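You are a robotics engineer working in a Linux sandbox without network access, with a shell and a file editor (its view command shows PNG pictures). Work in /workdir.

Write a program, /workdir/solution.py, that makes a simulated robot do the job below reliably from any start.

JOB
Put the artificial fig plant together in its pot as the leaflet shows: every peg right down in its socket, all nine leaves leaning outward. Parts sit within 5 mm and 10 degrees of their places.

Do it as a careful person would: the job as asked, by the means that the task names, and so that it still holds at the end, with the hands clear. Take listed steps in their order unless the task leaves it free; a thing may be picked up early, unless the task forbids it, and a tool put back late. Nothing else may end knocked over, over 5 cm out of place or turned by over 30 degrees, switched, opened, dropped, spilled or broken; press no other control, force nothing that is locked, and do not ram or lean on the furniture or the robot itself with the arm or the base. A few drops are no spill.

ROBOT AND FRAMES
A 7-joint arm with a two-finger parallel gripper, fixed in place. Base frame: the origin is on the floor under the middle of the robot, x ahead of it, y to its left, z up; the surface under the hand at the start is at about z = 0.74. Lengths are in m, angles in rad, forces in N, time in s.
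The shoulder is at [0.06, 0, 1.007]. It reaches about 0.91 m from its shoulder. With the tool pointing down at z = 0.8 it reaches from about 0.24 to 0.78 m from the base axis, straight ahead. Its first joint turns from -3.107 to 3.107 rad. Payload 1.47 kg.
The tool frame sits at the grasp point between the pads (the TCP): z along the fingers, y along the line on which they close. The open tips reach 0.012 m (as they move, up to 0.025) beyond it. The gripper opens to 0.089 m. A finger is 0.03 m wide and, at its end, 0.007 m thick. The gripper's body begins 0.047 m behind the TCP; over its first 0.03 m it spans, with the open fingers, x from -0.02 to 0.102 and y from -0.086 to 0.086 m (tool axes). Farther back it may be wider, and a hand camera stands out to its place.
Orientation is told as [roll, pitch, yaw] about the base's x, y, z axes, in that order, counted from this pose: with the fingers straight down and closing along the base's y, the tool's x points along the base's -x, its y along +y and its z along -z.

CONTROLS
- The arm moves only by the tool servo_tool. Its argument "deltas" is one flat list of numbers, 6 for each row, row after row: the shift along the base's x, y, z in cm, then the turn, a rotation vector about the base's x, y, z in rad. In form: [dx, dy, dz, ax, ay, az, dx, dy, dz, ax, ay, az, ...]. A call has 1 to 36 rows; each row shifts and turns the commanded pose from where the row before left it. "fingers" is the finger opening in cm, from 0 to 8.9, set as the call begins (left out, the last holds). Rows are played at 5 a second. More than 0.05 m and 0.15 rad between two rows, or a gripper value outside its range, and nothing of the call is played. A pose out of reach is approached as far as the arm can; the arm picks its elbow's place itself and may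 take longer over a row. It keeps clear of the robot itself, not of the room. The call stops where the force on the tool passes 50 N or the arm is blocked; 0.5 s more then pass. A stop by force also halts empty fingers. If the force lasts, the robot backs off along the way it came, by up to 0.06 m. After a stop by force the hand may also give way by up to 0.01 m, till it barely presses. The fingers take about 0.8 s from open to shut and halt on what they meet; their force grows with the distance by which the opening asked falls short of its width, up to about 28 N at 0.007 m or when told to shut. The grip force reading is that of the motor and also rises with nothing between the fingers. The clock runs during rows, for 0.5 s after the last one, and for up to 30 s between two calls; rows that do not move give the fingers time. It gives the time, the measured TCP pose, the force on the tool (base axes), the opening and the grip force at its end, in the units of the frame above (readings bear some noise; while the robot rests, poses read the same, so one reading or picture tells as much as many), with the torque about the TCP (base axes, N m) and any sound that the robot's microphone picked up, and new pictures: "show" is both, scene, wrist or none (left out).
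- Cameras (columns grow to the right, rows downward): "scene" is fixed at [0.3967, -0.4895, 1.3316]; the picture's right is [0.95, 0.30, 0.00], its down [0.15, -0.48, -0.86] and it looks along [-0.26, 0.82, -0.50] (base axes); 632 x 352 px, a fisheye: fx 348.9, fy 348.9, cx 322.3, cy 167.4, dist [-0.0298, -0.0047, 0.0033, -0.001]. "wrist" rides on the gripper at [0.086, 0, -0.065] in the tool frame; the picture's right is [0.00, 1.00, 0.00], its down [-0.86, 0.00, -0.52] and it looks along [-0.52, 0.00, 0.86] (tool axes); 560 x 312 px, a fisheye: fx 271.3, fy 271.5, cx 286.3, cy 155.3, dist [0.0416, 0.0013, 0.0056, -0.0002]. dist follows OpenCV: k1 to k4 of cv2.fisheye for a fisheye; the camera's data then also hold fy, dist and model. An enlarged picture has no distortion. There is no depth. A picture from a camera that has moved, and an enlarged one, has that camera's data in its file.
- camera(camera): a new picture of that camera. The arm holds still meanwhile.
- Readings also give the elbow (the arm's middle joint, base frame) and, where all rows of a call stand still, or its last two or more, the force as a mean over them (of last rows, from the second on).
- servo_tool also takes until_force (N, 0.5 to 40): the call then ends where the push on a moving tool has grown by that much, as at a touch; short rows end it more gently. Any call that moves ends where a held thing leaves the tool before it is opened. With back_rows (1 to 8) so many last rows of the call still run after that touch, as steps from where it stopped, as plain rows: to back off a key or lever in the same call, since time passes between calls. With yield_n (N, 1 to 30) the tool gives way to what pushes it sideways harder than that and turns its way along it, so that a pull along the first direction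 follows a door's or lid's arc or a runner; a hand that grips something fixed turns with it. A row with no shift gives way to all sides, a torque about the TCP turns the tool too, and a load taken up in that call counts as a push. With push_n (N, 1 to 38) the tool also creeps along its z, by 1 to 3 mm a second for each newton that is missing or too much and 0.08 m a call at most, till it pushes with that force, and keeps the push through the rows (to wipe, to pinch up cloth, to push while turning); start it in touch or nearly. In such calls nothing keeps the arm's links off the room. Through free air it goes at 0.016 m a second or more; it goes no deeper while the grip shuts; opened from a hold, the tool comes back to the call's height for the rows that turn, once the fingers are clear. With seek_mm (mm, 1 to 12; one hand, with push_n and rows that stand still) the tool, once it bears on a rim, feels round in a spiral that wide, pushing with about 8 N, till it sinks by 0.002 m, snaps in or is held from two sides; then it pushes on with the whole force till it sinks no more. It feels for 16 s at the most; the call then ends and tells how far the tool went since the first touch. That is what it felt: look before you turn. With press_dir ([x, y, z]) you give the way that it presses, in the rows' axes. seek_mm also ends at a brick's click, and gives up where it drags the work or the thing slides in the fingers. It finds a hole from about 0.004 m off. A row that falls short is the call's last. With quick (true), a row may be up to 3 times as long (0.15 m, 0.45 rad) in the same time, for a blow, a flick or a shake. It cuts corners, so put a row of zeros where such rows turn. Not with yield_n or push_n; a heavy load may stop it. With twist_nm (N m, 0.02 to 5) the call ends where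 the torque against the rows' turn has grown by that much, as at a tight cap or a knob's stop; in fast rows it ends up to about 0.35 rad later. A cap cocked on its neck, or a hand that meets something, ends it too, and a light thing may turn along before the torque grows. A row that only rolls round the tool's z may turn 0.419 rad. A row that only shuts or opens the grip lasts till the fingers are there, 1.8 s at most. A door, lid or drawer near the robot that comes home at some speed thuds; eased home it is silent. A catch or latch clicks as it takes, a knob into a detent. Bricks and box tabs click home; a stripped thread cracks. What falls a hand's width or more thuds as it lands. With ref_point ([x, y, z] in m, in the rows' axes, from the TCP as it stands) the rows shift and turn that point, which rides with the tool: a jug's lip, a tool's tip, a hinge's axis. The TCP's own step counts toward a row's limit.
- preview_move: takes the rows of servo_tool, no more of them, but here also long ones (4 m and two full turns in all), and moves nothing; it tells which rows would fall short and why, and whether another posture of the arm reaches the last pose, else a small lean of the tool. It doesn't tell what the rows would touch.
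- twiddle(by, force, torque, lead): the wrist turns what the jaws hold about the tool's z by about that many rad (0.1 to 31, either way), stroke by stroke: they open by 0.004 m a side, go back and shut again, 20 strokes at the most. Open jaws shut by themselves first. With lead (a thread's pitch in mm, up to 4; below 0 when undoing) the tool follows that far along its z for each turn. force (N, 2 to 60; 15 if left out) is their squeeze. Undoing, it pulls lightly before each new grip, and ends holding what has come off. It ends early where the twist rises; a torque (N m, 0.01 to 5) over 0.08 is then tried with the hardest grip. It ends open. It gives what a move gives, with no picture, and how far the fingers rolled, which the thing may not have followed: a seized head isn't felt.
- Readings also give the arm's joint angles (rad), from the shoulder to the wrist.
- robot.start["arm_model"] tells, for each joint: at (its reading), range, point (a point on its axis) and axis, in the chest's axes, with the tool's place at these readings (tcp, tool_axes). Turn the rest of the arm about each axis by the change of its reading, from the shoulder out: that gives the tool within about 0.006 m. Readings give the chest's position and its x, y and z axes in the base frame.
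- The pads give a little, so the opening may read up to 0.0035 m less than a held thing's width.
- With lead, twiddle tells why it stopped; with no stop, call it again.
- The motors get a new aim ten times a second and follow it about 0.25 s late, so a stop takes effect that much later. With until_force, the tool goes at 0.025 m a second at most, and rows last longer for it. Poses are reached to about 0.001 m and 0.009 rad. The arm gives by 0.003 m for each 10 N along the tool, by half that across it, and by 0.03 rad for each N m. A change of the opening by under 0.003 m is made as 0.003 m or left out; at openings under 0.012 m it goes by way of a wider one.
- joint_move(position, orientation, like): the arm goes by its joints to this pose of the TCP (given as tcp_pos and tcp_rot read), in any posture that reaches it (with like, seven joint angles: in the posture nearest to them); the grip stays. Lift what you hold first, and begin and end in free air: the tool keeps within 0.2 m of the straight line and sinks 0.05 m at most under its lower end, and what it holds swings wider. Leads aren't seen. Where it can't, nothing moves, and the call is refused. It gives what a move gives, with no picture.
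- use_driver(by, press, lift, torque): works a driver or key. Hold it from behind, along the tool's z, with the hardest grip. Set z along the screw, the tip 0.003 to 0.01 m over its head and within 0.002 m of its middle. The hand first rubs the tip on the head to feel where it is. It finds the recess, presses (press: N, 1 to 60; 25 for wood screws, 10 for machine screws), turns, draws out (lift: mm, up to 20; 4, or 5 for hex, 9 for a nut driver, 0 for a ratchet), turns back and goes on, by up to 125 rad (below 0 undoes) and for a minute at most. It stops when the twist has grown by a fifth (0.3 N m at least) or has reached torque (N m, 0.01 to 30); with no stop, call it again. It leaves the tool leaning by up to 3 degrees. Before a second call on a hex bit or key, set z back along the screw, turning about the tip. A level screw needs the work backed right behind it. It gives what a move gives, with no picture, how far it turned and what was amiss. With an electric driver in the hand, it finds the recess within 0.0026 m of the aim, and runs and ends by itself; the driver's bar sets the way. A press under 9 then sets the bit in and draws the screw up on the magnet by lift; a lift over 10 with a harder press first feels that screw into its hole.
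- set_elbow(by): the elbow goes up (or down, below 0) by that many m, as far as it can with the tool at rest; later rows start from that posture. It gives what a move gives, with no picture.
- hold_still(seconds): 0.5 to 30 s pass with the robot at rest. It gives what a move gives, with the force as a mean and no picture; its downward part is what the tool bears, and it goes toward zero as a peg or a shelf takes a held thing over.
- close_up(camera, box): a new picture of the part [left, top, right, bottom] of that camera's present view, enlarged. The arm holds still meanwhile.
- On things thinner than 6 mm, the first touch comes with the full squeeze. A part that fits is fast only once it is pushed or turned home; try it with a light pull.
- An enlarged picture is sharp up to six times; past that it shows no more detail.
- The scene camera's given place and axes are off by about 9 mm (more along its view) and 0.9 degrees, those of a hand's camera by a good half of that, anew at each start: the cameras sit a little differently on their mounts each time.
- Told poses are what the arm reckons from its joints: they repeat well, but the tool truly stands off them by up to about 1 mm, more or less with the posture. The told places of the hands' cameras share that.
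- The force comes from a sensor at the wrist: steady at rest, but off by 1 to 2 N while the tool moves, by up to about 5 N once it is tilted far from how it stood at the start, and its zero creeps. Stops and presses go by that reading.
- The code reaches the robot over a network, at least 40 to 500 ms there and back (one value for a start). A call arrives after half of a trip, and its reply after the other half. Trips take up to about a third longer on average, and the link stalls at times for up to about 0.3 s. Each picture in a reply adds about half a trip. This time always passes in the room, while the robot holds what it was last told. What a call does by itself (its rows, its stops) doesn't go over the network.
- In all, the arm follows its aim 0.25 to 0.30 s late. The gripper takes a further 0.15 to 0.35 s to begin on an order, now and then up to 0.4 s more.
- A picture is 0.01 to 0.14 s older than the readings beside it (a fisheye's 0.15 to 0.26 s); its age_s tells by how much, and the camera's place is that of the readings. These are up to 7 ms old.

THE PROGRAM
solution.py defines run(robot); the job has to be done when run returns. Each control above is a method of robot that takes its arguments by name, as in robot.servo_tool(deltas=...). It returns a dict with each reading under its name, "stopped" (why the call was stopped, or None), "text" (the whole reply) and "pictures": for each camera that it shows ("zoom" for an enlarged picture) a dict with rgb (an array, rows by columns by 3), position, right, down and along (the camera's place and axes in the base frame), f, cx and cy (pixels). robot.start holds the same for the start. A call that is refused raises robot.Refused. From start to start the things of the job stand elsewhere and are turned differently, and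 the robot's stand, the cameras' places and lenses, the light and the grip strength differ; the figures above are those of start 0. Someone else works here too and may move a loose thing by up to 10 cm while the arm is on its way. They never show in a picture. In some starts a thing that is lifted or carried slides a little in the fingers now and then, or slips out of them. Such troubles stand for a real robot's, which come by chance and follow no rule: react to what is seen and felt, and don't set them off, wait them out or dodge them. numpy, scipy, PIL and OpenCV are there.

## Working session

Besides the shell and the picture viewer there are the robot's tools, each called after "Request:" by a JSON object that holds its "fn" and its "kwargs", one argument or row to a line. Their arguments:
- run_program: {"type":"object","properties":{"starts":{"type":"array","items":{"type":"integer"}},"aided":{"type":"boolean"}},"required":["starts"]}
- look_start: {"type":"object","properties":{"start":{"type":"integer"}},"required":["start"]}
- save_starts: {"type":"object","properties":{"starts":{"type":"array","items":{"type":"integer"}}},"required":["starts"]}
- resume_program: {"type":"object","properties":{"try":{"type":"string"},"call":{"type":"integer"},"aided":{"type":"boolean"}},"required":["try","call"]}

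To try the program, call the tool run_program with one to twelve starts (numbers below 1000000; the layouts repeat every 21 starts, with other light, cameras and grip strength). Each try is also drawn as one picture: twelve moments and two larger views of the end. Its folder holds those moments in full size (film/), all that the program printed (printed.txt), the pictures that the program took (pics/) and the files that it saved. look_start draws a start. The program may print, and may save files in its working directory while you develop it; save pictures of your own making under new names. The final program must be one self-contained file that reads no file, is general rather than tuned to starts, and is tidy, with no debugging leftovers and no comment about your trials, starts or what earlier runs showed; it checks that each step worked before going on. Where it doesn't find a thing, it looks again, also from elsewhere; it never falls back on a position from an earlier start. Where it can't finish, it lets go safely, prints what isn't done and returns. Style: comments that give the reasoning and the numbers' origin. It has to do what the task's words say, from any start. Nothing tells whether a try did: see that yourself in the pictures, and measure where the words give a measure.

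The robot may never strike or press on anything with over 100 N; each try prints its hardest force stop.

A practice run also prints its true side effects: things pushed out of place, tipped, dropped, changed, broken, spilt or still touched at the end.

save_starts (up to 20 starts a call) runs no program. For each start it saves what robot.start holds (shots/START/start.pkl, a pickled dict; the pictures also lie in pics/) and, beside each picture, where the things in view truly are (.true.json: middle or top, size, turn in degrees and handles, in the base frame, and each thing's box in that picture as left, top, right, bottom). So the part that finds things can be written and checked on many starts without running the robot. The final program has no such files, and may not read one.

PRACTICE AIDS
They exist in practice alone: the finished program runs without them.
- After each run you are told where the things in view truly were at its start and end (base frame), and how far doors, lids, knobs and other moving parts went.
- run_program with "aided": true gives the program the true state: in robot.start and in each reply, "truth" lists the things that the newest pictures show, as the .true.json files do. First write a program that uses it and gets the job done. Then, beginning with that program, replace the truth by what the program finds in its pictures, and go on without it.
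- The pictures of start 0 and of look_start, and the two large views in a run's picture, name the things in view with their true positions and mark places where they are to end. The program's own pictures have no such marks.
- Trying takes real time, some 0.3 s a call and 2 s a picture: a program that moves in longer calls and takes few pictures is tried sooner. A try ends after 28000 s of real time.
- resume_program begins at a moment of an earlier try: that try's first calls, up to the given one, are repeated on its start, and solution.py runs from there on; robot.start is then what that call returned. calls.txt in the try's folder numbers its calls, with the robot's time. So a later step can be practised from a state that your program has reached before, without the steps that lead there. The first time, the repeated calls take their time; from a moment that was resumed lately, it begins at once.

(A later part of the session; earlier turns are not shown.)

Request:
{"fn": "run_program", "kwargs": {
  "starts": [42,44,45,46,47,48,49,50,51,52],
  "aided": true
}}

```text
start 42: the program ran to its end; ended at 1179 s after 597 calls; force stops 0; side effects: none; picture: runs/021_start42/film.png
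truly, at the start (base frame, m): white plant pot middle [0.506, -0.116, 0.784], turned 167.0 degrees; gravel bed middle [0.31, -0.133, 0.748], turned 79.0 degrees; long trunk piece middle [0.354, 0.009, 0.782], turned -137.0 degrees; large plastic leaf middle [0.626, 0.038, 0.744], turned 125.0 degrees; large plastic leaf middle [0.588, 0.196, 0.747], turned -172.0 degrees; large plastic leaf middle [0.541, 0.312, 0.757], turned 175.0 degrees; medium trunk piece middle [0.42, 0.269, 0.782], turned -133.0 degrees; medium plastic leaf middle [0.548, -0.247, 0.744], turned -15.0 degrees; medium plastic leaf middle [0.509, -0.441, 0.8], turned 1.0 degrees; medium plastic leaf middle [0.591, -0.553, 0.744], turned 87.0 degrees; short trunk piece middle [0.386, 0.406, 0.774], turned 125.0 degrees; small plastic leaf middle [0.338, -0.224, 0.744], turned 15.0 degrees; small plastic leaf middle [0.372, -0.411, 0.797], turned 1.0 degrees; small plastic leaf middle [0.413, -0.538, 0.747], turned -70.0 degrees; plastic bud middle [0.348, -0.54, 0.784], turned -89.0 degrees; stem holder middle [0.425, 0.205, 0.753], turned -90.0 degrees
truly, at the end (base frame, m): white plant pot middle [0.506, -0.116, 0.784], turned 167.0 degrees; gravel bed middle [0.506, -0.116, 0.82], turned 77.0 degrees; long trunk piece middle [0.508, -0.124, 0.851], turned -73.0 degrees; large plastic leaf middle [0.568, -0.051, 0.909], turned 47.0 degrees; large plastic leaf middle [0.418, -0.095, 0.909], turned 167.0 degrees; large plastic leaf middle [0.532, -0.202, 0.909], turned -73.0 degrees; medium trunk piece middle [0.501, -0.121, 0.91], turned 47.0 degrees; medium plastic leaf middle [0.573, -0.131, 0.967], turned -13.0 degrees; medium plastic leaf middle [0.485, -0.049, 0.967], turned 107.0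 degrees; medium plastic leaf middle [0.458, -0.166, 0.967], turned -133.0 degrees; short trunk piece middle [0.5, -0.114, 0.961], turned 166.0 degrees; small plastic leaf middle [0.457, -0.103, 1.011], turned 166.0 degrees; small plastic leaf middle [0.541, -0.079, 1.011], turned 46.0 degrees; small plastic leaf middle [0.52, -0.164, 1.011], turned -74.0 degrees; plastic bud middle [0.506, -0.116, 1.013], turned -57.0 degrees
171 Setback: the long trunk has moved.
841 Setback: the small leaf slipped out of the fingers.
lacking 0 cpu 59

start 44: the program ran to its end; ended at 472 s after 288 calls; force stops 0; side effects: none; picture: runs/021_start44/film.png
truly, at the start (base frame, m): white plant pot middle [0.557, -0.1, 0.784], turned -37.0 degrees; gravel bed middle [0.37, -0.151, 0.748], turned -68.0 degrees; long trunk piece middle [0.326, 0.362, 0.782], turned 170.0 degrees; large plastic leaf middle [0.686, 0.078, 0.744], turned -155.0 degrees; large plastic leaf middle [0.638, 0.269, 0.797], turned -18.0 degrees; large plastic leaf middle [0.706, 0.366, 0.747], turned -18.0 degrees; medium trunk piece middle [0.462, 0.099, 0.777], turned 128.0 degrees; medium plastic leaf middle [0.604, -0.294, 0.757], turned -113.0 degrees; medium plastic leaf middle [0.601, -0.4, 0.8], turned -2.0 degrees; medium plastic leaf middle [0.638, -0.521, 0.747], turned -12.0 degrees; short trunk piece middle [0.533, 0.419, 0.778], turned 157.0 degrees; small plastic leaf middle [0.509, -0.259, 0.747], turned 26.0 degrees; small plastic leaf middle [0.33, -0.331, 0.744], turned 95.0 degrees; small plastic leaf middle [0.455, -0.396, 0.758], turned -169.0 degrees; plastic bud middle [0.435, -0.491, 0.784], turned -92.0 degrees; leaflet middle [0.798, -0.247, 0.873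], turned -89.0 degrees
truly, at the end (base frame, m): white plant pot middle [0.557, -0.1, 0.784], turned -37.0 degrees; gravel bed middle [0.558, -0.1, 0.82], turned -37.0 degrees; long trunk piece middle [0.548, -0.102, 0.852], turned -157.0 degrees; large plastic leaf middle [0.564, -0.006, 0.905], turned 83.0 degrees; large plastic leaf middle [0.471, -0.129, 0.909], turned -157.0 degrees; large plastic leaf middle [0.641, -0.177, 0.744], turned -43.0 degrees; medium trunk piece middle [0.462, 0.099, 0.777], turned 128.0 degrees; medium plastic leaf middle [0.349, -0.491, 0.744], turned -90.0 degrees; medium plastic leaf middle [0.601, -0.4, 0.8], turned -2.0 degrees; medium plastic leaf middle [0.638, -0.521, 0.747], turned -12.0 degrees; small plastic leaf middle [0.349, 0.34, 0.744], turned -90.0 degrees; small plastic leaf middle [0.33, -0.331, 0.744], turned 95.0 degrees; small plastic leaf middle [0.455, -0.396, 0.758], turned -169.0 degrees; plastic bud middle [0.435, -0.491, 0.784], turned -92.0 degrees; leaflet middle [0.798, -0.247, 0.873], turned -89.0 degrees; stem holder middle [0.511, -0.397, 0.753], turned -92.0 degrees
103 Setback: the gravel bed has moved.
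472 Setback: the pot is not to be seen.
472 Setback: the pot is not to be seen.
472 Setback: the pot is not to be seen.
472 Setback: the pot is not to be seen.
472 Setback: the pot is not to be seen.
472 Setback: the pot is not to be seen.
472 Setback: the pot is not to be seen.
472 Setback: the pot is not to be seen.
472 Setback: the pot is not to be seen.
472 Setback: the pot is not to be seen.
472 Setback: the pot is not to be seen.
472 Setback: the pot is not to be seen.
lacking 9 cpu 41

start 45: the program ran to its end; ended at 1587 s after 849 calls; force stops 0; side effects: none; picture: runs/021_start45/film.png
truly, at the start (base frame, m): white plant pot middle [0.383, 0.42, 0.784], turned -128.0 degrees; gravel bed middle [0.239, 0.335, 0.748], turned 108.0 degrees; long trunk piece middle [0.123, 0.415, 0.782], turned -168.0 degrees; large plastic leaf middle [0.449, 0.658, 0.744], turned 69.0 degrees; large plastic leaf middle [0.195, 0.697, 0.797], turned 45.0 degrees; large plastic leaf middle [0.065, 0.743, 0.744], turned -132.0 degrees; medium trunk piece middle [0.264, 0.497, 0.756], turned 89.0 degrees; medium plastic leaf middle [0.53, 0.406, 0.747], turned 57.0 degrees; medium plastic leaf middle [0.584, 0.319, 0.8], turned 56.0 degrees; medium plastic leaf middle [0.749, 0.129, 0.744], turned 21.0 degrees; short trunk piece middle [0.299, 0.444, 0.764], turned 129.0 degrees; small plastic leaf middle [0.345, 0.215, 0.744], turned 141.0 degrees; small plastic leaf middle [0.523, 0.247, 0.749], turned -15.0 degrees; small plastic leaf middle [0.612, 0.186, 0.747], turned -22.0 degrees; plastic bud middle [0.572, 0.131, 0.784], turned -34.0 degrees; stem holder middle [0.533, 0.245, 0.753], turned -34.0 degrees
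truly, at the end (base frame, m): white plant pot middle [0.383, 0.42, 0.784], turned -128.0 degrees; gravel bed middle [0.383, 0.42, 0.82], turned 158.0 degrees; long trunk piece middle [0.378, 0.413, 0.851], turned -127.0 degrees; large plastic leaf middle [0.348, 0.503, 0.909], turned 113.0 degrees; large plastic leaf middle [0.329, 0.348, 0.909], turned -127.0 degrees; large plastic leaf middle [0.473, 0.409, 0.909], turned -7.0 degrees; medium trunk piece middle [0.388, 0.426, 0.91], turned -126.0 degrees; medium plastic leaf middle [0.413, 0.357, 0.967], turned -66.0 degrees; medium plastic leaf middle [0.315, 0.427, 0.967], turned 174.0 degrees; medium plastic leaf middle [0.424, 0.476, 0.967], turned 54.0 degrees; short trunk piece middle [0.39, 0.42, 0.961], turned -5.0 degrees; small plastic leaf middle [0.355, 0.378, 1.011], turned -125.0 degrees; small plastic leaf middle [0.362, 0.466, 1.011], turned 115.0 degrees; small plastic leaf middle [0.434, 0.416, 1.011], turned -5.0 degrees; plastic bud middle [0.384, 0.42, 1.013], turned 103.0 degrees
209 Setback: not where it was: short trunk.
344 Setback: not found: holder.
722 Setback: not where it was: large leaf.
849 Setback: not found: holder.
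1129 Setback: the medium leaf slipped out of the fingers.
1257 Setback: not found: holder.
lacking 0 cpu 98

start 46: the program ran to its end; ended at 663 s after 365 calls; force stops 0; side effects: none; picture: runs/021_start46/film.png
truly, at the start (base frame, m): white plant pot middle [0.545, 0.135, 0.784], turned 37.0 degrees; gravel bed middle [0.553, -0.032, 0.748], turned 91.0 degrees; long trunk piece middle [0.37, 0.052, 0.782], turned -136.0 degrees; large plastic leaf middle [0.585, 0.266, 0.797], turned 2.0 degrees; large plastic leaf middle [0.582, 0.354, 0.797], turned 2.0 degrees; large plastic leaf middle [0.575, 0.547, 0.744], turned 144.0 degrees; medium trunk piece middle [0.754, 0.403, 0.777], turned 169.0 degrees; medium plastic leaf middle [0.615, -0.138, 0.744], turned -160.0 degrees; medium plastic leaf middle [0.554, -0.283, 0.8], turned -6.0 degrees; medium plastic leaf middle [0.545, -0.362, 0.8], turned -6.0 degrees; short trunk piece middle [0.337, 0.61, 0.764], turned 130.0 degrees; small plastic leaf middle [0.472, -0.09, 0.744], turned 6.0 degrees; small plastic leaf middle [0.527, -0.21, 0.759], turned 9.0 degrees; small plastic leaf middle [0.415, -0.299, 0.797], turned -6.0 degrees; plastic bud middle [0.381, -0.36, 0.784], turned -96.0 degrees; stem holder middle [0.476, 0.351, 0.753], turned -88.0 degrees
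truly, at the end (base frame, m): white plant pot middle [0.546, 0.134, 0.784], turned 37.0 degrees; gravel bed middle [0.452, -0.002, 0.748], turned 61.0 degrees; long trunk piece middle [0.307, 0.035, 0.756], turned 82.0 degrees; large plastic leaf middle [0.585, 0.266, 0.797], turned 2.0 degrees; large plastic leaf middle [0.582, 0.354, 0.797], turned 2.0 degrees; large plastic leaf middle [0.575, 0.547, 0.744], turned 144.0 degrees; medium trunk piece middle [0.754, 0.403, 0.777], turned 169.0 degrees; medium plastic leaf middle [0.615, -0.138, 0.744], turned -160.0 degrees; short trunk piece middle [0.337, 0.61, 0.764], turned 130.0 degrees; small plastic leaf middle [0.472, -0.09, 0.744], turned 6.0 degrees; small plastic leaf middle [0.527, -0.21, 0.759], turned 9.0 degrees; small plastic leaf middle [0.415, -0.299, 0.797], turned -6.0 degrees; plastic bud middle [0.381, -0.36, 0.784], turned -96.0 degrees; stem holder middle [0.464, -0.273, 0.753], turned -96.0 degrees; stem holder middle [0.476, 0.351, 0.753], turned -88.0 degrees; leaflet middle [0.831, -0.155, 0.873], turned -84.0 degrees
148 Setback: the hand met something.
226 Setback: the hand met something.
266 Setback: the pot had moved.
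305 Setback: the pot had moved.
319 Setback: the gravel bed slipped out of the fingers.
383 Setback: the fingers did not close on the gravel bed.
432 Setback: the fingers did not close on the gravel bed.
472 Setback: the gravel bed has moved.
521 Setback: the fingers did not close on the gravel bed.
568 Setback: the fingers did not close on the gravel bed.
616 Setback: the fingers did not close on the gravel bed.
663 Setback: the fingers did not close on the gravel bed.
lacking 14 cpu 26

start 47: the program ran to its end; ended at 866 s after 528 calls; force stops 0; side effects: none; picture: runs/021_start47/film.png
truly, at the start (base frame, m): white plant pot middle [0.445, 0.41, 0.784], turned -30.0 degrees; gravel bed middle [0.305, 0.322, 0.748], turned 8.0 degrees; long trunk piece middle [-0.054, 0.586, 0.782], turned 112.0 degrees; large plastic leaf middle [0.347, 0.561, 0.744], turned 157.0 degrees; large plastic leaf middle [0.192, 0.75, 0.797], turned 45.0 degrees; large plastic leaf middle [0.13, 0.812, 0.797], turned 45.0 degrees; medium trunk piece middle [0.059, 0.438, 0.777], turned 97.0 degrees; medium plastic leaf middle [0.604, 0.337, 0.8], turned 42.0 degrees; medium plastic leaf middle [0.657, 0.277, 0.8], turned 42.0 degrees; medium plastic leaf middle [0.71, 0.217, 0.8], turned 42.0 degrees; short trunk piece middle [0.014, 0.73, 0.778], turned -27.0 degrees; small plastic leaf middle [0.443, 0.26, 0.747], turned -7.0 degrees; small plastic leaf middle [0.485, 0.115, 0.745], turned -20.0 degrees; small plastic leaf middle [0.629, 0.18, 0.749], turned -53.0 degrees; plastic bud middle [0.599, 0.097, 0.784], turned -48.0 degrees; stem holder middle [0.59, 0.217, 0.753], turned -48.0 degrees
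truly, at the end (base frame, m): white plant pot middle [0.445, 0.41, 0.784], turned -30.0 degrees; gravel bed middle [0.446, 0.41, 0.82], turned 30.0 degrees; long trunk piece middle [0.453, 0.406, 0.851], turned -30.0 degrees; large plastic leaf middle [0.446, 0.501, 0.909], turned 90.0 degrees; large plastic leaf middle [0.367, 0.366, 0.909], turned -150.0 degrees; large plastic leaf middle [0.524, 0.366, 0.909], turned -30.0 degrees; medium trunk piece middle [0.439, 0.414, 0.91], turned -30.0 degrees; medium plastic leaf middle [0.505, 0.446, 0.967], turned 30.0 degrees; medium plastic leaf middle [0.385, 0.445, 0.967], turned 150.0 degrees; medium plastic leaf middle [0.446, 0.341, 0.967], turned -90.0 degrees; short trunk piece middle [0.451, 0.408, 0.961], turned -30.0 degrees; small plastic leaf middle [0.49, 0.385, 1.011], turned -30.0 degrees; small plastic leaf middle [0.402, 0.385, 1.011], turned -150.0 degrees; small plastic leaf middle [0.445, 0.462, 1.011], turned 90.0 degrees; plastic bud middle [0.446, 0.411, 1.013], turned -9.0 degrees; stem holder middle [0.59, 0.218, 0.753], turned -48.0 degrees
228 Setback: the small leaf slipped out of the fingers.
lacking 0 cpu 50

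start 48: the program ran to its end; ended at 901 s after 508 calls; force stops 0; side effects: none; picture: runs/021_start48/film.png
truly, at the start (base frame, m): white plant pot middle [0.55, -0.06, 0.784], turned -92.0 degrees; gravel bed middle [0.407, -0.06, 0.748], turned 157.0 degrees; long trunk piece middle [0.388, 0.425, 0.782], turned -109.0 degrees; large plastic leaf middle [0.657, 0.121, 0.744], turned -78.0 degrees; large plastic leaf middle [0.581, 0.255, 0.797], turned 0.0 degrees; large plastic leaf middle [0.728, 0.412, 0.744], turned -5.0 degrees; medium trunk piece middle [0.456, 0.23, 0.782], turned 72.0 degrees; medium plastic leaf middle [0.612, -0.249, 0.752], turned -76.0 degrees; medium plastic leaf middle [0.586, -0.335, 0.754], turned 148.0 degrees; medium plastic leaf middle [0.585, -0.468, 0.753], turned 156.0 degrees; short trunk piece middle [0.393, 0.064, 0.774], turned 93.0 degrees; small plastic leaf middle [0.383, -0.24, 0.744], turned 15.0 degrees; small plastic leaf middle [0.31, -0.309, 0.744], turned 114.0 degrees; small plastic leaf middle [0.488, -0.371, 0.797], turned -4.0 degrees; plastic bud middle [0.458, -0.433, 0.784], turned -94.0 degrees; stem holder middle [0.537, -0.342, 0.753], turned -94.0 degrees
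truly, at the end (base frame, m): white plant pot middle [0.55, -0.06, 0.784], turned -92.0 degrees; gravel bed middle [0.551, -0.061, 0.82], turned 141.0 degrees; long trunk piece middle [0.55, -0.069, 0.851], turned -92.0 degrees; large plastic leaf middle [0.474, -0.013, 0.909], turned 148.0 degrees; large plastic leaf middle [0.547, -0.15, 0.909], turned -92.0 degrees; large plastic leaf middle [0.63, -0.018, 0.909], turned 28.0 degrees; medium trunk piece middle [0.55, -0.053, 0.91], turned -91.0 degrees; medium plastic leaf middle [0.551, 0.009, 0.967], turned 89.0 degrees; medium plastic leaf middle [0.61, -0.096, 0.967], turned -31.0 degrees; medium plastic leaf middle [0.489, -0.093, 0.967], turned -151.0 degrees; short trunk piece middle [0.556, -0.057, 0.961], turned 30.0 degrees; small plastic leaf middle [0.594, -0.034, 1.011], turned 30.0 degrees; small plastic leaf middle [0.551, -0.111, 1.011], turned -90.0 degrees; small plastic leaf middle [0.506, -0.035, 1.011], turned 150.0 degrees; plastic bud middle [0.55, -0.06, 1.013], turned 104.0 degrees
lacking 0 cpu 56

start 49: the program ran to its end; ended at 1520 s after 824 calls; force stops 0; side effects: none; picture: runs/021_start49/film.png
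truly, at the start (base frame, m): white plant pot middle [0.505, 0.089, 0.784], turned -78.0 degrees; gravel bed middle [0.672, 0.077, 0.748], turned -102.0 degrees; long trunk piece middle [0.359, 0.187, 0.782], turned -132.0 degrees; large plastic leaf middle [0.619, 0.257, 0.749], turned -23.0 degrees; large plastic leaf middle [0.692, 0.357, 0.797], turned -14.0 degrees; large plastic leaf middle [0.679, 0.501, 0.744], turned 147.0 degrees; medium trunk piece middle [0.571, 0.409, 0.782], turned -106.0 degrees; medium plastic leaf middle [0.574, -0.129, 0.744], turned 132.0 degrees; medium plastic leaf middle [0.598, -0.281, 0.747], turned 26.0 degrees; medium plastic leaf middle [0.571, -0.422, 0.744], turned -137.0 degrees; short trunk piece middle [0.327, 0.312, 0.774], turned -112.0 degrees; small plastic leaf middle [0.467, -0.092, 0.754], turned 77.0 degrees; small plastic leaf middle [0.422, -0.236, 0.797], turned 2.0 degrees; small plastic leaf middle [0.324, -0.3, 0.744], turned -98.0 degrees; plastic bud middle [0.4, -0.365, 0.784], turned -88.0 degrees; stem holder middle [0.47, -0.267, 0.753], turned -88.0 degrees
truly, at the end (base frame, m): white plant pot middle [0.505, 0.089, 0.784], turned -78.0 degrees; gravel bed middle [0.505, 0.088, 0.82], turned -108.0 degrees; long trunk piece middle [0.507, 0.08, 0.851], turned -78.0 degrees; large plastic leaf middle [0.572, 0.149, 0.909], turned 42.0 degrees; large plastic leaf middle [0.419, 0.116, 0.909], turned 162.0 degrees; large plastic leaf middle [0.522, 0.0, 0.91], turned -78.0 degrees; medium trunk piece middle [0.513, 0.087, 0.911], turned 162.0 degrees; medium plastic leaf middle [0.574, 0.069, 0.965], turned -18.0 degrees; medium plastic leaf middle [0.494, 0.158, 0.966], turned 102.0 degrees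; medium plastic leaf middle [0.571, -0.422, 0.744], turned -137.0 degrees; short trunk piece middle [0.327, 0.312, 0.774], turned -112.0 degrees; small plastic leaf middle [0.467, -0.092, 0.754], turned 77.0 degrees; small plastic leaf middle [0.422, -0.236, 0.797], turned 2.0 degrees; small plastic leaf middle [0.324, -0.3, 0.744], turned -98.0 degrees; plastic bud middle [0.4, -0.365, 0.784], turned -88.0 degrees; leaflet middle [0.783, -0.217, 0.873], turned -93.0 degrees
524 Setback: the large leaf does not go in.
782 Setback: not found: leaflet, medium leaf.
1339 Setback: not found: medium leaf.
1520 Setback: no way to take a medium leaf.
1520 Setback: no way to take a medium leaf.
1520 Setback: no way to take a medium leaf.
1520 Setback: no way to take a medium leaf.
1520 Setback: no way to take a medium leaf.
1520 Setback: no way to take a medium leaf.
1520 Setback: no way to take a medium leaf.
1520 Setback: no way to take a medium leaf.
1520 Setback: no way to take a medium leaf.
1520 Setback: no way to take a medium leaf.
1520 Setback: no way to take a medium leaf.
lacking 6 cpu 127

start 50: the program ran to its end; ended at 758 s after 380 calls; force stops 0; side effects: none; picture: runs/021_start50/film.png
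truly, at the start (base frame, m): white plant pot middle [0.521, 0.091, 0.784], turned 23.0 degrees; gravel bed middle [0.324, 0.067, 0.748], turned -57.0 degrees; long trunk piece middle [0.299, 0.19, 0.782], turned 16.0 degrees; large plastic leaf middle [0.595, 0.233, 0.744], turned 177.0 degrees; large plastic leaf middle [0.531, 0.355, 0.797], turned 0.0 degrees; large plastic leaf middle [0.7, 0.425, 0.744], turned -9.0 degrees; medium trunk piece middle [0.398, 0.561, 0.778], turned 41.0 degrees; medium plastic leaf middle [0.556, -0.176, 0.8], turned 7.0 degrees; medium plastic leaf middle [0.565, -0.255, 0.8], turned 7.0 degrees; medium plastic leaf middle [0.574, -0.335, 0.8], turned 7.0 degrees; short trunk piece middle [0.277, 0.504, 0.774], turned -65.0 degrees; small plastic leaf middle [0.242, -0.114, 0.737], turned -130.0 degrees; small plastic leaf middle [0.391, -0.2, 0.759], turned 11.0 degrees; small plastic leaf middle [0.271, -0.31, 0.744], turned 100.0 degrees; plastic bud middle [0.414, -0.369, 0.784], turned -83.0 degrees; stem holder middle [0.425, 0.355, 0.753], turned -90.0 degrees
truly, at the end (base frame, m): white plant pot middle [0.521, 0.091, 0.784], turned 23.0 degrees; gravel bed middle [0.521, 0.091, 0.82], turned -105.0 degrees; long trunk piece middle [0.528, 0.094, 0.851], turned 23.0 degrees; large plastic leaf middle [0.449, 0.145, 0.909], turned 143.0 degrees; large plastic leaf middle [0.508, 0.001, 0.909], turned -97.0 degrees; large plastic leaf middle [0.603, 0.126, 0.909], turned 23.0 degrees; medium trunk piece middle [0.514, 0.088, 0.91], turned 22.0 degrees; medium plastic leaf middle [0.575, 0.049, 0.967], turned -38.0 degrees; medium plastic leaf middle [0.53, 0.16, 0.967], turned 82.0 degrees; medium plastic leaf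 middle [0.457, 0.064, 0.967], turned -158.0 degrees; short trunk piece middle [0.526, 0.094, 0.961], turned 22.0 degrees; small plastic leaf middle [0.242, -0.114, 0.737], turned -130.0 degrees; small plastic leaf middle [0.392, -0.2, 0.759], turned 11.0 degrees; small plastic leaf middle [0.271, -0.31, 0.744], turned 100.0 degrees; plastic bud middle [0.414, -0.369, 0.784], turned -83.0 degrees; stem holder middle [0.476, -0.265, 0.753], turned -83.0 degrees
358 Setback: the large leaf is not seen as it was gripped.
689 Setback: the arm stopped short (None).
694 Setback: the arm stopped short (None).
701 Setback: the arm stopped short (None).
706 Setback: the arm stopped short (None).
713 Setback: the arm stopped short (None).
719 Setback: the arm stopped short (None).
726 Setback: the arm stopped short (None).
732 Setback: the arm stopped short (None).
739 Setback: the arm stopped short (None).
745 Setback: the arm stopped short (None).
751 Setback: the arm stopped short (None).
758 Setback: the arm stopped short (None).
lacking 4 cpu 37

start 51: the program ran to its end; ended at 919 s after 532 calls; force stops 0; side effects: none; picture: runs/021_start51/film.png
truly, at the start (base frame, m): white plant pot middle [0.469, 0.012, 0.784], turned 82.0 degrees; gravel bed middle [0.296, -0.035, 0.748], turned -146.0 degrees; long trunk piece middle [0.286, 0.127, 0.782], turned -140.0 degrees; large plastic leaf middle [0.474, 0.146, 0.748], turned -171.0 degrees; large plastic leaf middle [0.531, 0.255, 0.797], turned 0.0 degrees; large plastic leaf middle [0.495, 0.458, 0.744], turned 30.0 degrees; medium trunk piece middle [0.327, 0.455, 0.777], turned 103.0 degrees; medium plastic leaf middle [0.53, -0.189, 0.744], turned -115.0 degrees; medium plastic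 leaf middle [0.552, -0.312, 0.744], turned -33.0 degrees; medium plastic leaf middle [0.573, -0.483, 0.744], turned -92.0 degrees; short trunk piece middle [0.258, 0.275, 0.774], turned 78.0 degrees; small plastic leaf middle [0.285, -0.191, 0.746], turned -101.0 degrees; small plastic leaf middle [0.402, -0.305, 0.761], turned -64.0 degrees; small plastic leaf middle [0.369, -0.407, 0.759], turned -57.0 degrees; plastic bud middle [0.273, -0.413, 0.784], turned -99.0 degrees; leaflet middle [0.763, -0.178, 0.873], turned -82.0 degrees
truly, at the end (base frame, m): white plant pot middle [0.469, 0.013, 0.784], turned 82.0 degrees; gravel bed middle [0.469, 0.012, 0.82], turned -121.0 degrees; long trunk piece middle [0.461, 0.009, 0.851], turned -158.0 degrees; large plastic leaf middle [0.482, 0.102, 0.909], turned 82.0 degrees; large plastic leaf middle [0.385, -0.02, 0.909], turned -158.0 degrees; large plastic leaf middle [0.539, -0.043, 0.909], turned -38.0 degrees; medium trunk piece middle [0.463, 0.017, 0.91], turned -38.0 degrees; medium plastic leaf middle [0.533, 0.038, 0.967], turned 22.0 degrees; medium plastic leaf middle [0.459, -0.056, 0.967], turned -98.0 degrees; medium plastic leaf middle [0.415, 0.055, 0.967], turned 142.0 degrees; short trunk piece middle [0.463, 0.01, 0.961], turned -158.0 degrees; small plastic leaf middle [0.509, -0.019, 1.011], turned -38.0 degrees; small plastic leaf middle [0.422, -0.007, 1.011], turned -158.0 degrees; small plastic leaf middle [0.476, 0.063, 1.011], turned 82.0 degrees; plastic bud middle [0.469, 0.012, 1.013], turned -96.0 degrees
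143 Setback: the long trunk has moved.
lacking 0 cpu 60

start 52: the program ran to its end; ended at 987 s after 487 calls; force stops 0; side effects: none; picture: runs/021_start52/film.png
truly, at the start (base frame, m): white plant pot middle [0.448, -0.024, 0.784], turned 176.0 degrees; gravel bed middle [0.295, -0.035, 0.748], turned -92.0 degrees; long trunk piece middle [0.689, 0.357, 0.782], turned 132.0 degrees; large plastic leaf middle [0.487, 0.106, 0.797], turned -12.0 degrees; large plastic leaf middle [0.506, 0.192, 0.797], turned -12.0 degrees; large plastic leaf middle [0.505, 0.311, 0.745], turned -105.0 degrees; medium trunk piece middle [0.364, 0.232, 0.782], turned 92.0 degrees; medium plastic leaf middle [0.548, -0.197, 0.744], turned -4.0 degrees; medium plastic leaf middle [0.581, -0.292, 0.744], turned 85.0 degrees; medium plastic leaf middle [0.484, -0.428, 0.755], turned 147.0 degrees; short trunk piece middle [0.304, 0.454, 0.774], turned 60.0 degrees; small plastic leaf middle [0.416, -0.198, 0.744], turned -43.0 degrees; small plastic leaf middle [0.323, -0.273, 0.757], turned 31.0 degrees; small plastic leaf middle [0.431, -0.314, 0.759], turned 52.0 degrees; plastic bud middle [0.343, -0.47, 0.784], turned -90.0 degrees; stem holder middle [0.402, 0.214, 0.753], turned -102.0 degrees
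truly, at the end (base frame, m): white plant pot middle [0.448, -0.024, 0.784], turned 176.0 degrees; gravel bed middle [0.448, -0.024, 0.82], turned -109.0 degrees; long trunk piece middle [0.452, -0.032, 0.851], turned -64.0 degrees; large plastic leaf middle [0.499, 0.051, 0.909], turned 56.0 degrees; large plastic leaf middle [0.358, -0.018, 0.909], turned 176.0 degrees; large plastic leaf middle [0.487, -0.105, 0.909], turned -64.0 degrees; medium trunk piece middle [0.445, -0.017, 0.91], turned -64.0 degrees; medium plastic leaf middle [0.517, -0.028, 0.967], turned -4.0 degrees; medium plastic leaf middle [0.418, 0.039, 0.967], turned 116.0 degrees; medium plastic leaf middle [0.41, -0.082, 0.967], turned -124.0 degrees; short trunk piece middle [0.451, -0.029, 0.961], turned -63.0 degrees; small plastic leaf middle [0.476, 0.019, 1.011], turned 57.0 degrees; small plastic leaf middle [0.397, -0.021, 1.011], turned 177.0 degrees; small plastic leaf middle [0.471, -0.069, 1.011], turned -63.0 degrees; plastic bud middle [0.448, -0.023, 1.013], turned 169.0 degrees; stem holder middle [0.402, 0.214, 0.753], turned -102.0 degrees
lacking 0 cpu 47
```

```bash
ls /workdir/runs | tail -10
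```

```text
021_start42
021_start44
021_start45
021_start46
021_start47
021_start48
021_start49
021_start50
021_start51
021_start52
```

```bash
cd /workdir; wc -l src/*.py; ls runs | tail -15; cat src/h_job.py
```

```text
   399 src/a_geom.py
   213 src/b_sight.py
   182 src/c_arm.py
   108 src/d_room.py
   272 src/e_find.py
   283 src/f_plan.py
   188 src/g_plant.py
   443 src/h_job.py
  2088 total
016_start1
017_start1
018_start1
019_start1
020_start1
021_start42
021_start44
021_start45
021_start46
021_start47
021_start48
021_start49
021_start50
021_start51
021_start52


# ---------------------------------------------------------------- the job

class Job:
    """Looks over the table, then moves one part at a time. Whatever goes wrong raises a Setback, after which
    `advance` goes on from what is then known."""
    PATIENCE = 12  # setbacks in a row, with no part added, before it gives up

    def __init__(self, robot):
        self.hand = Hand(robot)
        self.scene = self.plant = self.planner = None
        self.table = 0.74  # as the task gives it, until the pot has been measured
        self.held = self.gripped = self.grasp = None  # a part, how it was gripped and how it was last seen to sit
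        self.bound_for_plant = False
        self.way_back = None  # the pose to return to when the hand is down among things
        self.clues = []       # where things that are missing were last seen
        self.doubt = False    # whether the plant has to be looked over before the hand comes near it

    # ------------------------------------------------------------ moving and looking

    @property
    def things(self):
        return self.scene.things if self.scene else []

    def router(self, opening=0.0):
        load = self.held and apply(inv(self.grasp.G), self.held.shape.cloud(7 * MM))
        floor = self.plant.cloud[:, 2].max() if self.doubt else 0.0
        return Router(self.hand.joints, Room(self.things, self.table), max(opening, self.hand.opening), load, floor)

    def move(self, path, **how):
        """Follows a path and makes sure that the load is still there. Tells whether the hand got to the end."""
        arrived = self.hand.follow(path, **how)
        if self.held:
            self.held.T = self.hand.T @ inv(self.grasp.G)
            if self.hand.opening < self.grasp.width - 4 * MM:  # the pads give by 3.5 mm at most
                part, self.held = self.held, None
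                self.clues.append(part.middle)
                self.mistrust_plant()
                raise Setback('the %s slipped out of the fingers' % part.name)
        return arrived

    def mistrust_plant(self):
        """After a mishap near it. The pot is so light that it slides away at a touch that cannot be felt."""
        if self.plant and norm(self.hand.T[:2, 3] - self.plant.pot.T[:2, 3]) < 0.3:
            self.doubt = True

    def creep(self, T, step=8 * MM):
        """A short move close to things."""
        if not self.move([T], step=step, swing=0.05, rest=3, until_force=10):
            self.mistrust_plant()
            raise Setback('the hand met something')

    def withdraw(self):
        if self.way_back is not None:
            T, self.way_back = self.way_back, None
            self.move([T], step=10 * MM, swing=0.05, rest=1)

    def way_to(self, poses, opening=0.0):
        """A path to the first of these poses that can be reached, or None."""
        self.withdraw()
        router = self.router(opening)
        return next(filter(None, (router.route(self.hand.T, self.hand.q, T) for T in poses)), None)

    def travel(self, *poses, opening=None):
        path = self.way_to(poses, opening or 0.0)
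        if path is None:
            raise Setback('no free way for the hand')
        if not self.move(path, rest=3, opening=opening):
            self.mistrust_plant()
            raise Setback('the arm stopped short (%s)' % self.hand.reply['stopped'])

    def reaches(self, T):
        """Travels to a pose that can be done without."""
        path = self.way_to([T])
        return path is not None and self.move(path, rest=3)

    def ring(self, target, count, stances, above=0.0):
        """Goes round a target and yields at up to `count` stops. stances: distances and slants, best first."""
        self.withdraw()
        router, stops = self.router(), []
        above = -0.3 if self.held else above  # to see past the load
        for heading in bearing(target) + (np.arange(count) + 0.5) * 2 * np.pi / count:
            for distance, slant in stances:
                T = viewpoint(target, distance, heading, slant * DEG, above)
                q = self.hand.joints.solve(T)
                if q is not None and router.clear(T, q, 30 * MM):
                    stops.append((q[6], T))
                    break
        for _, T in sorted(stops, key=lambda stop: stop[0], reverse=bool(self.hand.q[6] > 0)):
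            if self.reaches(T):
                yield T

    # ------------------------------------------------------------ finding things

    def sweep(self):
        """Fisheye pictures of the whole table, from two arcs round the robot that end where the table does. The
        picture's long side lies along the radius, and the fingers are shut to hide little."""
        hand, views = self.hand, []
        start = angle = bearing(hand.T[:3, 3])

        def stop(radius, height, side):
            eye = np.array([0.06 + radius * np.cos(angle), radius * np.sin(angle), self.table + height])
            return viewpoint(eye, 0, angle + side * np.pi / 2, 12 * DEG)

        inner, outer = (0.38, 0.35, 1), (0.57, 0.39, -1)
        hand.grip(0)
        hand.repose(stop(*inner), hand.joints.solve(stop(*inner)))
        for leg, (arc, way) in enumerate(((inner, -1), (outer, 1), (inner, -1))):
            over_table = leg == 0
            while abs(angle - start) < 2.4:
                self.reaches(stop(*arc))
                views.append(hand.look())
                share = bluish(views[-1].rgb).mean()
                if angle < start + 0.45 if leg == 2 else over_table and share < 0.25:
                    break
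                over_table |= share > 0.3
                angle += way * 17 * DEG
        return views

    def survey(self):
        hand = self.hand
        hand.calibrate([hand.lens])
        views = self.sweep()
        scene = self.scene = Scene(views, self.table)
        # The pot and the holders are large and are seen from all round, so they tell how the camera is turned.
        scene.find(views, FIXTURES[:3])
        hand.calibrate([hand.lens, views[0]], [(t, best_views(t, views, 6)) for t in scene.things], 6 * MM, views)
        for thing in scene.things:
            settle(thing, best_views(thing, views, 4), scene.things, 2 * MM, starts=4)
        scene.find(views, self.missing())
        if self.missing():
            self.search()

    def missing(self):
        known = collections.Counter((t.kind, t.size) for t in self.things + [self.held] if t)
        return list((collections.Counter(FIXTURES + STEPS) - known).elements())

    def lose(self, thing):
        self.things.remove(thing)
        self.clues.append(thing.middle)

    def search(self):
        """Looks for what is missing: where it was last seen, and then all over the table."""
        self.withdraw()
        self.hand.grip(0)
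        low, high = self.scene.edge.min(0), self.scene.edge.max(0)
        places = [p for p in itertools.product(*(np.arange(a + 0.1, b, 0.2) for a, b in zip(low, high)))
                  if self.scene.inside(p) > 0.05 and norm(p) < 0.8]
        clues, self.clues = self.clues, []
        places.sort(key=lambda p: norm(p - (clues[0] if clues else self.hand.T[:3, 3])[:2]))
        for place in clues + places:
            if not self.missing():
                return
            target = np.r_[place[:2], self.table + 0.02]
            views = [self.hand.look() for _ in self.ring(target, 6, ((0.33, 28), (0.42, 28), (0.5, 15), (0.42, 42)))]
            if views:
                for thing in [t for t in self.things if t.kind != 'leaflet' and not self.in_plant(t)]:
                    if norm(thing.middle - target) < 0.2 and all(
                            self.scene.gone(thing, view) for view in best_views(thing, views, 2) or views):
                        self.things.remove(thing)
                self.scene.find(views, self.missing(), target)

    def in_plant(self, thing):
        return self.plant is not None and thing in [self.plant.pot] + self.plant.parts

    def gauge(self):
        """Measures the pot from close by. That gives the table's height, the turn of the three-sided socket and,
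        with the fingers, the last word on how the camera sits."""
        hand = self.hand
        pot = next(t for t in self.things if t.kind == 'pot')
        boss = apply(pot.T, UP * POT_BOSS * MM)
        hand.grip(30 * MM)
        views = [hand.look(boss, 0.06) for _ in self.ring(boss, 4, ((0.19, 25), (0.25, 20), (0.32, 15)), 0.1)]
        if len(views) < 2 or fit(pot, views, self.things, [3, 3, 2, 0.2, 0.2, 0.1], 8 * MM) < 0.5:
            self.lose(pot)
            raise Setback('the pot is not where it was')
        hand.grip(20 * MM)
        hand.calibrate(views + [hand.look(apply(hand.T, UP * 0.01), 0.03)], [(pot, views)], 2.5 * MM, views)
        pot.T = pot.T @ turn(z=key_turn(pot, views))
        self.table = self.scene.table = pot.T[2, 3]
        self.plant, self.planner = Plant(pot), Planner(hand.joints, self.table, self.scene.edge)

    # ------------------------------------------------------------ looking the plant over

    def find_pot(self):
        """Finds the pot near where it stood, by looking in under the leaves."""
        pot = self.plant.pot
        views = [self.hand.look() for _ in self.ring(pot.middle, 8, ((0.45, 42), (0.56, 42), (0.5, 28), (0.55, 15)))]
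        found = self.scene.without([pot] + self.plant.parts).find(views, [('pot', None)], pot.middle)
        if not found:
            raise Setback('the pot is not to be seen')
        pot.T = shift(*(found[0].T - pot.T)[:2, 3]) @ pot.T
        self.plant.carry(pot)

    def review(self):
        """Looks at the plant from all round, and keeps in it only the parts that are down in their sockets."""
        plant, pot, X = self.plant, self.plant.pot, self.plant.cloud
        middle = np.r_[pot.T[:2, 3], max(X[:, 2].max() - 0.1, pot.middle[2])]
        stances = (0.3, 35), (0.36, 35), (0.4, 22), (0.45, 12)
        views = [self.hand.look(X, 0.015) for _ in self.ring(middle, 4, stances)]
        tries = [([d, d, 1, 0.1, 0.1, 0.1], 2 * d * MM) for d in (2, 7)]
        if len(views) < 2 or refit(pot, views, self.things, tries) < 0.5:
            self.find_pot()
            raise Setback('the pot had moved')
        plant.measure(views, self.things)
        self.doubt, astray = False, []
        for part in plant.parts[::-1]:
            if plant.on(part) or part.kind == 'gravel' and plant.parts[1:]:
                continue  # what stands on it shows that it is in place
            agrees = fit_in_place(part, views, self.things)
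            if agrees > 0.45 and seated(part, 3 * MM):  # from this far, heights are good to 1 mm
                plant.carry(part)
                continue
            plant.parts.remove(part)
            astray.append(part.name)
            if agrees < 0.6:
                self.lose(part)
        if astray:
            raise Setback('not in place: ' + ', '.join(astray))

    # ------------------------------------------------------------ taking a part

    def order(self):
        return Order(self.planner, self.plant, self.things)

    def close_look(self, part, *more):
        """An enlarged picture of a part's handle and what is near it, and of other points if given."""
        X = part.cloud(7 * MM)
        return self.hand.look(np.concatenate([X[norm(X - centre(part)) < 0.05], *more]), 4 * MM)

    def take(self, part, for_plant):
        hand = self.hand

        def planned():
            plan = self.order().into_plant(part) if for_plant else self.order().aside(part)
            if plan is None:
                raise Setback('no way to take the %s as it lies' % part.name)
            return plan.grasp

        # One picture tells distance poorly, so the first is taken from beside the way in.
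        grasp = planned()
        self.travel(*(part.T @ grasp.G @ shift(0, side * aside, -back) for aside, back in (
            (0.08, 0.08), (0.06, 0.13), (0.04, 0.06), (0, 0.07)) for side in (1, -1)), opening=grasp.opening)
        wide, views = hand.look(), [hand.look(part.cloud(7 * MM), 12 * MM)]
        moved = [t for t in self.things if t is not part and t.kind != 'leaflet' and not self.in_plant(t)
                 and norm(t.middle - centre(part)) < 0.25 and self.scene.gone(t, wide)]
        if all(settle(part, views, self.things, reach) < 0.65 for reach in (6 * MM, 12 * MM, 4 * MM)):
            moved.append(part)
        for thing in moved:
            self.lose(thing)
        if moved:
            raise Setback('not where it was: ' + ', '.join(t.name for t in moved))
        grasp = planned()
        self.travel(part.T @ grasp.G @ shift(z=-STANDOFF), opening=grasp.opening)
        self.way_back = hand.T
        for back, reach in ((15 * MM, 4 * MM), (0, 2 * MM), (0, 1.5 * MM), (0, 1.5 * MM)):
            view = self.close_look(part)
            if settle(part, views + [view], self.things, reach) < 0.5 or agreement(part.traces[-1:]) < 0.4:
                self.lose(part)
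                raise Setback('the %s has moved' % part.name)
            if apart(hand.T @ shift(z=0.02), part.T @ grasp.G @ shift(z=0.02))[0] < 0.6 * MM:
                break
            self.creep(part.T @ grasp.G @ shift(z=-back))
        self.pinch(part, grasp)
        self.bound_for_plant = for_plant

    def pinch(self, part, grasp):
        hand = self.hand
        G, way = inv(part.T) @ hand.T, way_out(part)
        if not -3.5 * MM < hand.grip(0) - grasp.width < 2.5 * MM:
            hand.grip(grasp.opening)
            self.lose(part)
            raise Setback('the fingers did not close on the ' + part.name)
        self.things.remove(part)
        self.held, self.way_back, self.bound_for_plant = part, None, False
        self.grasp = self.gripped = Grasp(part, centred(part, G))
        self.move([shift(*way * STANDOFF) @ hand.T], step=8 * MM, rest=2)
        self.regard(self.close_look(part))

    def regard(self, view):
        """Measures how the held part sits; it may slide and pivot between the pads. One picture hardly tells
        its distance, so that is kept as it was gripped unless the part has plainly moved."""
        part, G = self.held, self.gripped.G
        view = copy.copy(view)
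        view.opening -= 1.6 * MM  # next to the pads their shadow hides the part's edges
        part.T = view.tool @ inv(G)
        pivot = jaws(part, G)
        sight = pivot[:3, 3] - apply(inv(part.T), view.T[:3, 3])
        pivot = pivot @ turn(y=np.arctan2(sight @ pivot[:3, 0], sight[2]))  # z along the line of sight
        tries = ([0.7, 0.3, 0.1, 1.5, 1, 1.5], 2 * MM), ([4, 0.3, 2, 4, 10, 4], 8 * MM)
        if refit(part, [view], self.things, tries, pivot) < 0.45:
            self.bound_for_plant = False
            raise Setback('the %s is not seen as it was gripped' % part.name)
        self.grasp = Grasp(part, inv(part.T) @ view.tool)
        distance, angle = apart(inv(G) @ pivot, inv(self.grasp.G) @ pivot)
        if distance > 1.5 * MM or angle > 4 * DEG:
            self.gripped = self.grasp

    # ------------------------------------------------------------ putting it in

    def sight(self, part, reach):
        """Measures a base with the part over it or in it. A trunk stands loosely and tips with its load."""
        base = part.base
        X = base.cloud(7 * MM)
        view = self.close_look(part, X[X[:, 2] > X[:, 2].max() - 0.05])
        if part is self.held:
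            part.T = view.tool @ inv(self.grasp.G)
        tip, spin = (0.2, 0.1) if base.kind == 'pot' else (1.5, 2)
        tries = [([d, d, d / 2, tip * wide, tip * wide, spin * wide], 2 * d * MM)
                 for d, wide in ((reach / MM / 2, 1), (3, 1.5), (8, 2))]
        start = base.T
        if refit(base, [view], self.things + [part], tries, np.eye(4)) < 0.55:
            base.T, self.doubt = start, True
            raise Setback('the plant is not where it was')
        self.plant.carry(base)
        return view

    def offset(self, reach):
        """Where the tip of the held part's peg is, from where it belongs and in the socket's axes."""
        part, tip = self.held, UP * -peg_length(self.held)
        self.regard(self.sight(part, reach))
        return apply(inv(part.place) @ part.T, tip) - tip

    def over_seat(self, height, nudge=(0, 0, 0)):
        """The tool's pose with the held part at a height over its seat. nudge: x and y (mm) and a tilt (degrees)."""
        tip = shift(z=-peg_length(self.held))
        return (self.held.place @ shift(nudge[0] * MM, nudge[1] * MM, height)
                @ tip @ turn(y=nudge[2] * DEG) @ inv(tip) @ self.grasp.G)

    def lower(self, nudge):
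        """Lines the peg up with its socket and pushes it in. Tells whether it went right down."""
        part, peg = self.held, peg_length(self.held)
        for _ in range(3):  # each move errs by about 0.4 mm; a leaf's slot takes 1.1 along and 0.7 across
            self.creep(self.over_seat(peg + 2.5 * MM, nudge), 4 * MM)
            if (abs(self.offset(1.5 * MM)[:2] / MM - nudge[:2]) < (0.6, 0.35)).all():
                break
        # The trunks give way under the push, so it aims well past the seat and ends by force.
        for push in (5, 8, 14):
            self.move([self.over_seat(-6 * MM, nudge)], step=1.2 * MM, rest=1, until_force=push)
            height, nudge = self.offset(3 * MM)[2], (0, 0, nudge[2])
            if not MM < height < peg - 5 * MM:  # else it is in the socket, but rubbing
                break
        if abs(height - peg) < 5 * MM:
            # It stands on the socket's rim. That tells what the picture cannot: how far it is from the camera.
            sight = unit(apply(part.T, -UP * peg) - (self.hand.T @ MOUNT @ self.hand.error)[:3, 3])
            part.T = shift(*sight * np.clip((peg - height) / (sight @ part.place[:3, 2]), -8 * MM, 8 * MM)) @ part.T
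            self.grasp = self.gripped = Grasp(part, inv(part.T) @ self.hand.T)
        return height < MM

    def insert(self):
        plant, part, peg = self.plant, self.held, peg_length(self.held)
        part.base, seats = plant.base(part), plant.seats(part)
        costs = [self.planner.seat_cost(self.planner.socket_room(part.at(place), self.things), place, self.grasp)
                 for place in plant.places(part)]
        self.bound_for_plant = (plant.lacking[0] == (part.kind, part.size) and min(costs) < np.inf
                                and self.grasp.gap(self.grasp.trunk) > -1.5 * MM)
        if not self.bound_for_plant:
            raise Setback('the %s cannot go in as it is held' % part.name)
        part.seat = seats[np.argmin(costs)]
        # The first look is from over the whole plant, in case it has been moved.
        clear = max(plant.cloud[:, 2].max() + 10 * MM - part.place[2, 3], 35 * MM)
        self.travel(self.over_seat(peg + clear), self.over_seat(peg + 35 * MM))
        self.way_back = self.hand.T
        self.offset(5 * MM)
        self.creep(self.over_seat(peg + 10 * MM))
        self.offset(3 * MM)
        if not any(map(self.lower, ((0, 0, 0), (0, 0, 0), (0, 0, 4), (1.2, 0, -4), (-1.2, 0, 0), (0, 0.7, 0), (0, -0.7, 0)))):
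            self.bound_for_plant = False
            raise Setback('the %s does not go in' % part.name)
        self.let_go(self.grasp.release)
        plant.attach(part, part.seat)
        self.doubt = True
        if fit_in_place(part, [self.sight(part, 6 * MM)], self.things) > 0.55 and seated(part, 1.5 * MM):
            plant.carry(part)
            self.doubt = not plant.lacking  # the finished plant is looked over once more

    def let_go(self, opening):
        """Opens the fingers and draws them back along their own length."""
        self.things.append(self.held)
        self.held = self.way_back = None
        self.hand.grip(opening)
        self.move([self.hand.T @ shift(z=-STANDOFF)], step=6 * MM, rest=3)

    def park(self):
        part, order = self.held, self.order()
        self.withdraw()
        end = self.planner.parking(part, self.grasp, self.things, lambda T: order.later(part, T))
        if end is None:
            raise Setback('no room to put down the ' + part.name)
        self.travel(shift(z=STANDOFF) @ end @ self.grasp.G)
        self.way_back = self.hand.T
        with contextlib.suppress(Setback):
            self.regard(self.close_look(part))
        self.move([shift(z=6 * MM) @ end @ self.grasp.G], step=10 * MM, until_force=4)
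        self.move([shift(z=-MM) @ end @ self.grasp.G], step=1.2 * MM, rest=1, until_force=3)
        part.parked += 1
        self.let_go(self.grasp.opening)
        part.T = settled(part, part.T)
        if settle(part, [self.hand.look(part.cloud(7 * MM), 15 * MM)], self.things, 8 * MM) < 0.65:
            self.lose(part)

    # ------------------------------------------------------------ all of it

    @property
    def lacking(self):
        return self.plant.lacking if self.plant else STEPS

    def advance(self):
        """Does the next thing that is needed."""
        due = self.lacking[:1] if self.plant else FIXTURES[:1]
        at_hand = any([(t.kind, t.size)] == due and not self.in_plant(t) for t in self.things)
        if self.scene is None:
            self.survey()
        elif self.doubt:
            self.review()
        elif self.held:
            self.insert() if self.bound_for_plant else self.park()
        elif self.missing() and (self.clues or not at_hand):
            self.search()
            if self.missing():
                raise Setback('not found: ' + ', '.join(Thing(*m).name for m in self.missing()))
        elif self.plant is None:
            self.gauge()
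        else:
            self.take(*self.order().next(*due[0]))

    def build(self):
        setbacks, fewest = 0, len(STEPS)
        while (self.lacking or self.doubt) and setbacks < self.PATIENCE:
            try:
                self.advance()
            except Setback as setback:
                print('Setback: %s.' % setback)
                setbacks += 1
            if len(self.lacking) < fewest:
                print('The %s is in.' % self.plant.parts[-1].name)
                setbacks, fewest = 0, len(self.lacking)


def run(robot):
    job = Job(robot)
    job.build()
```

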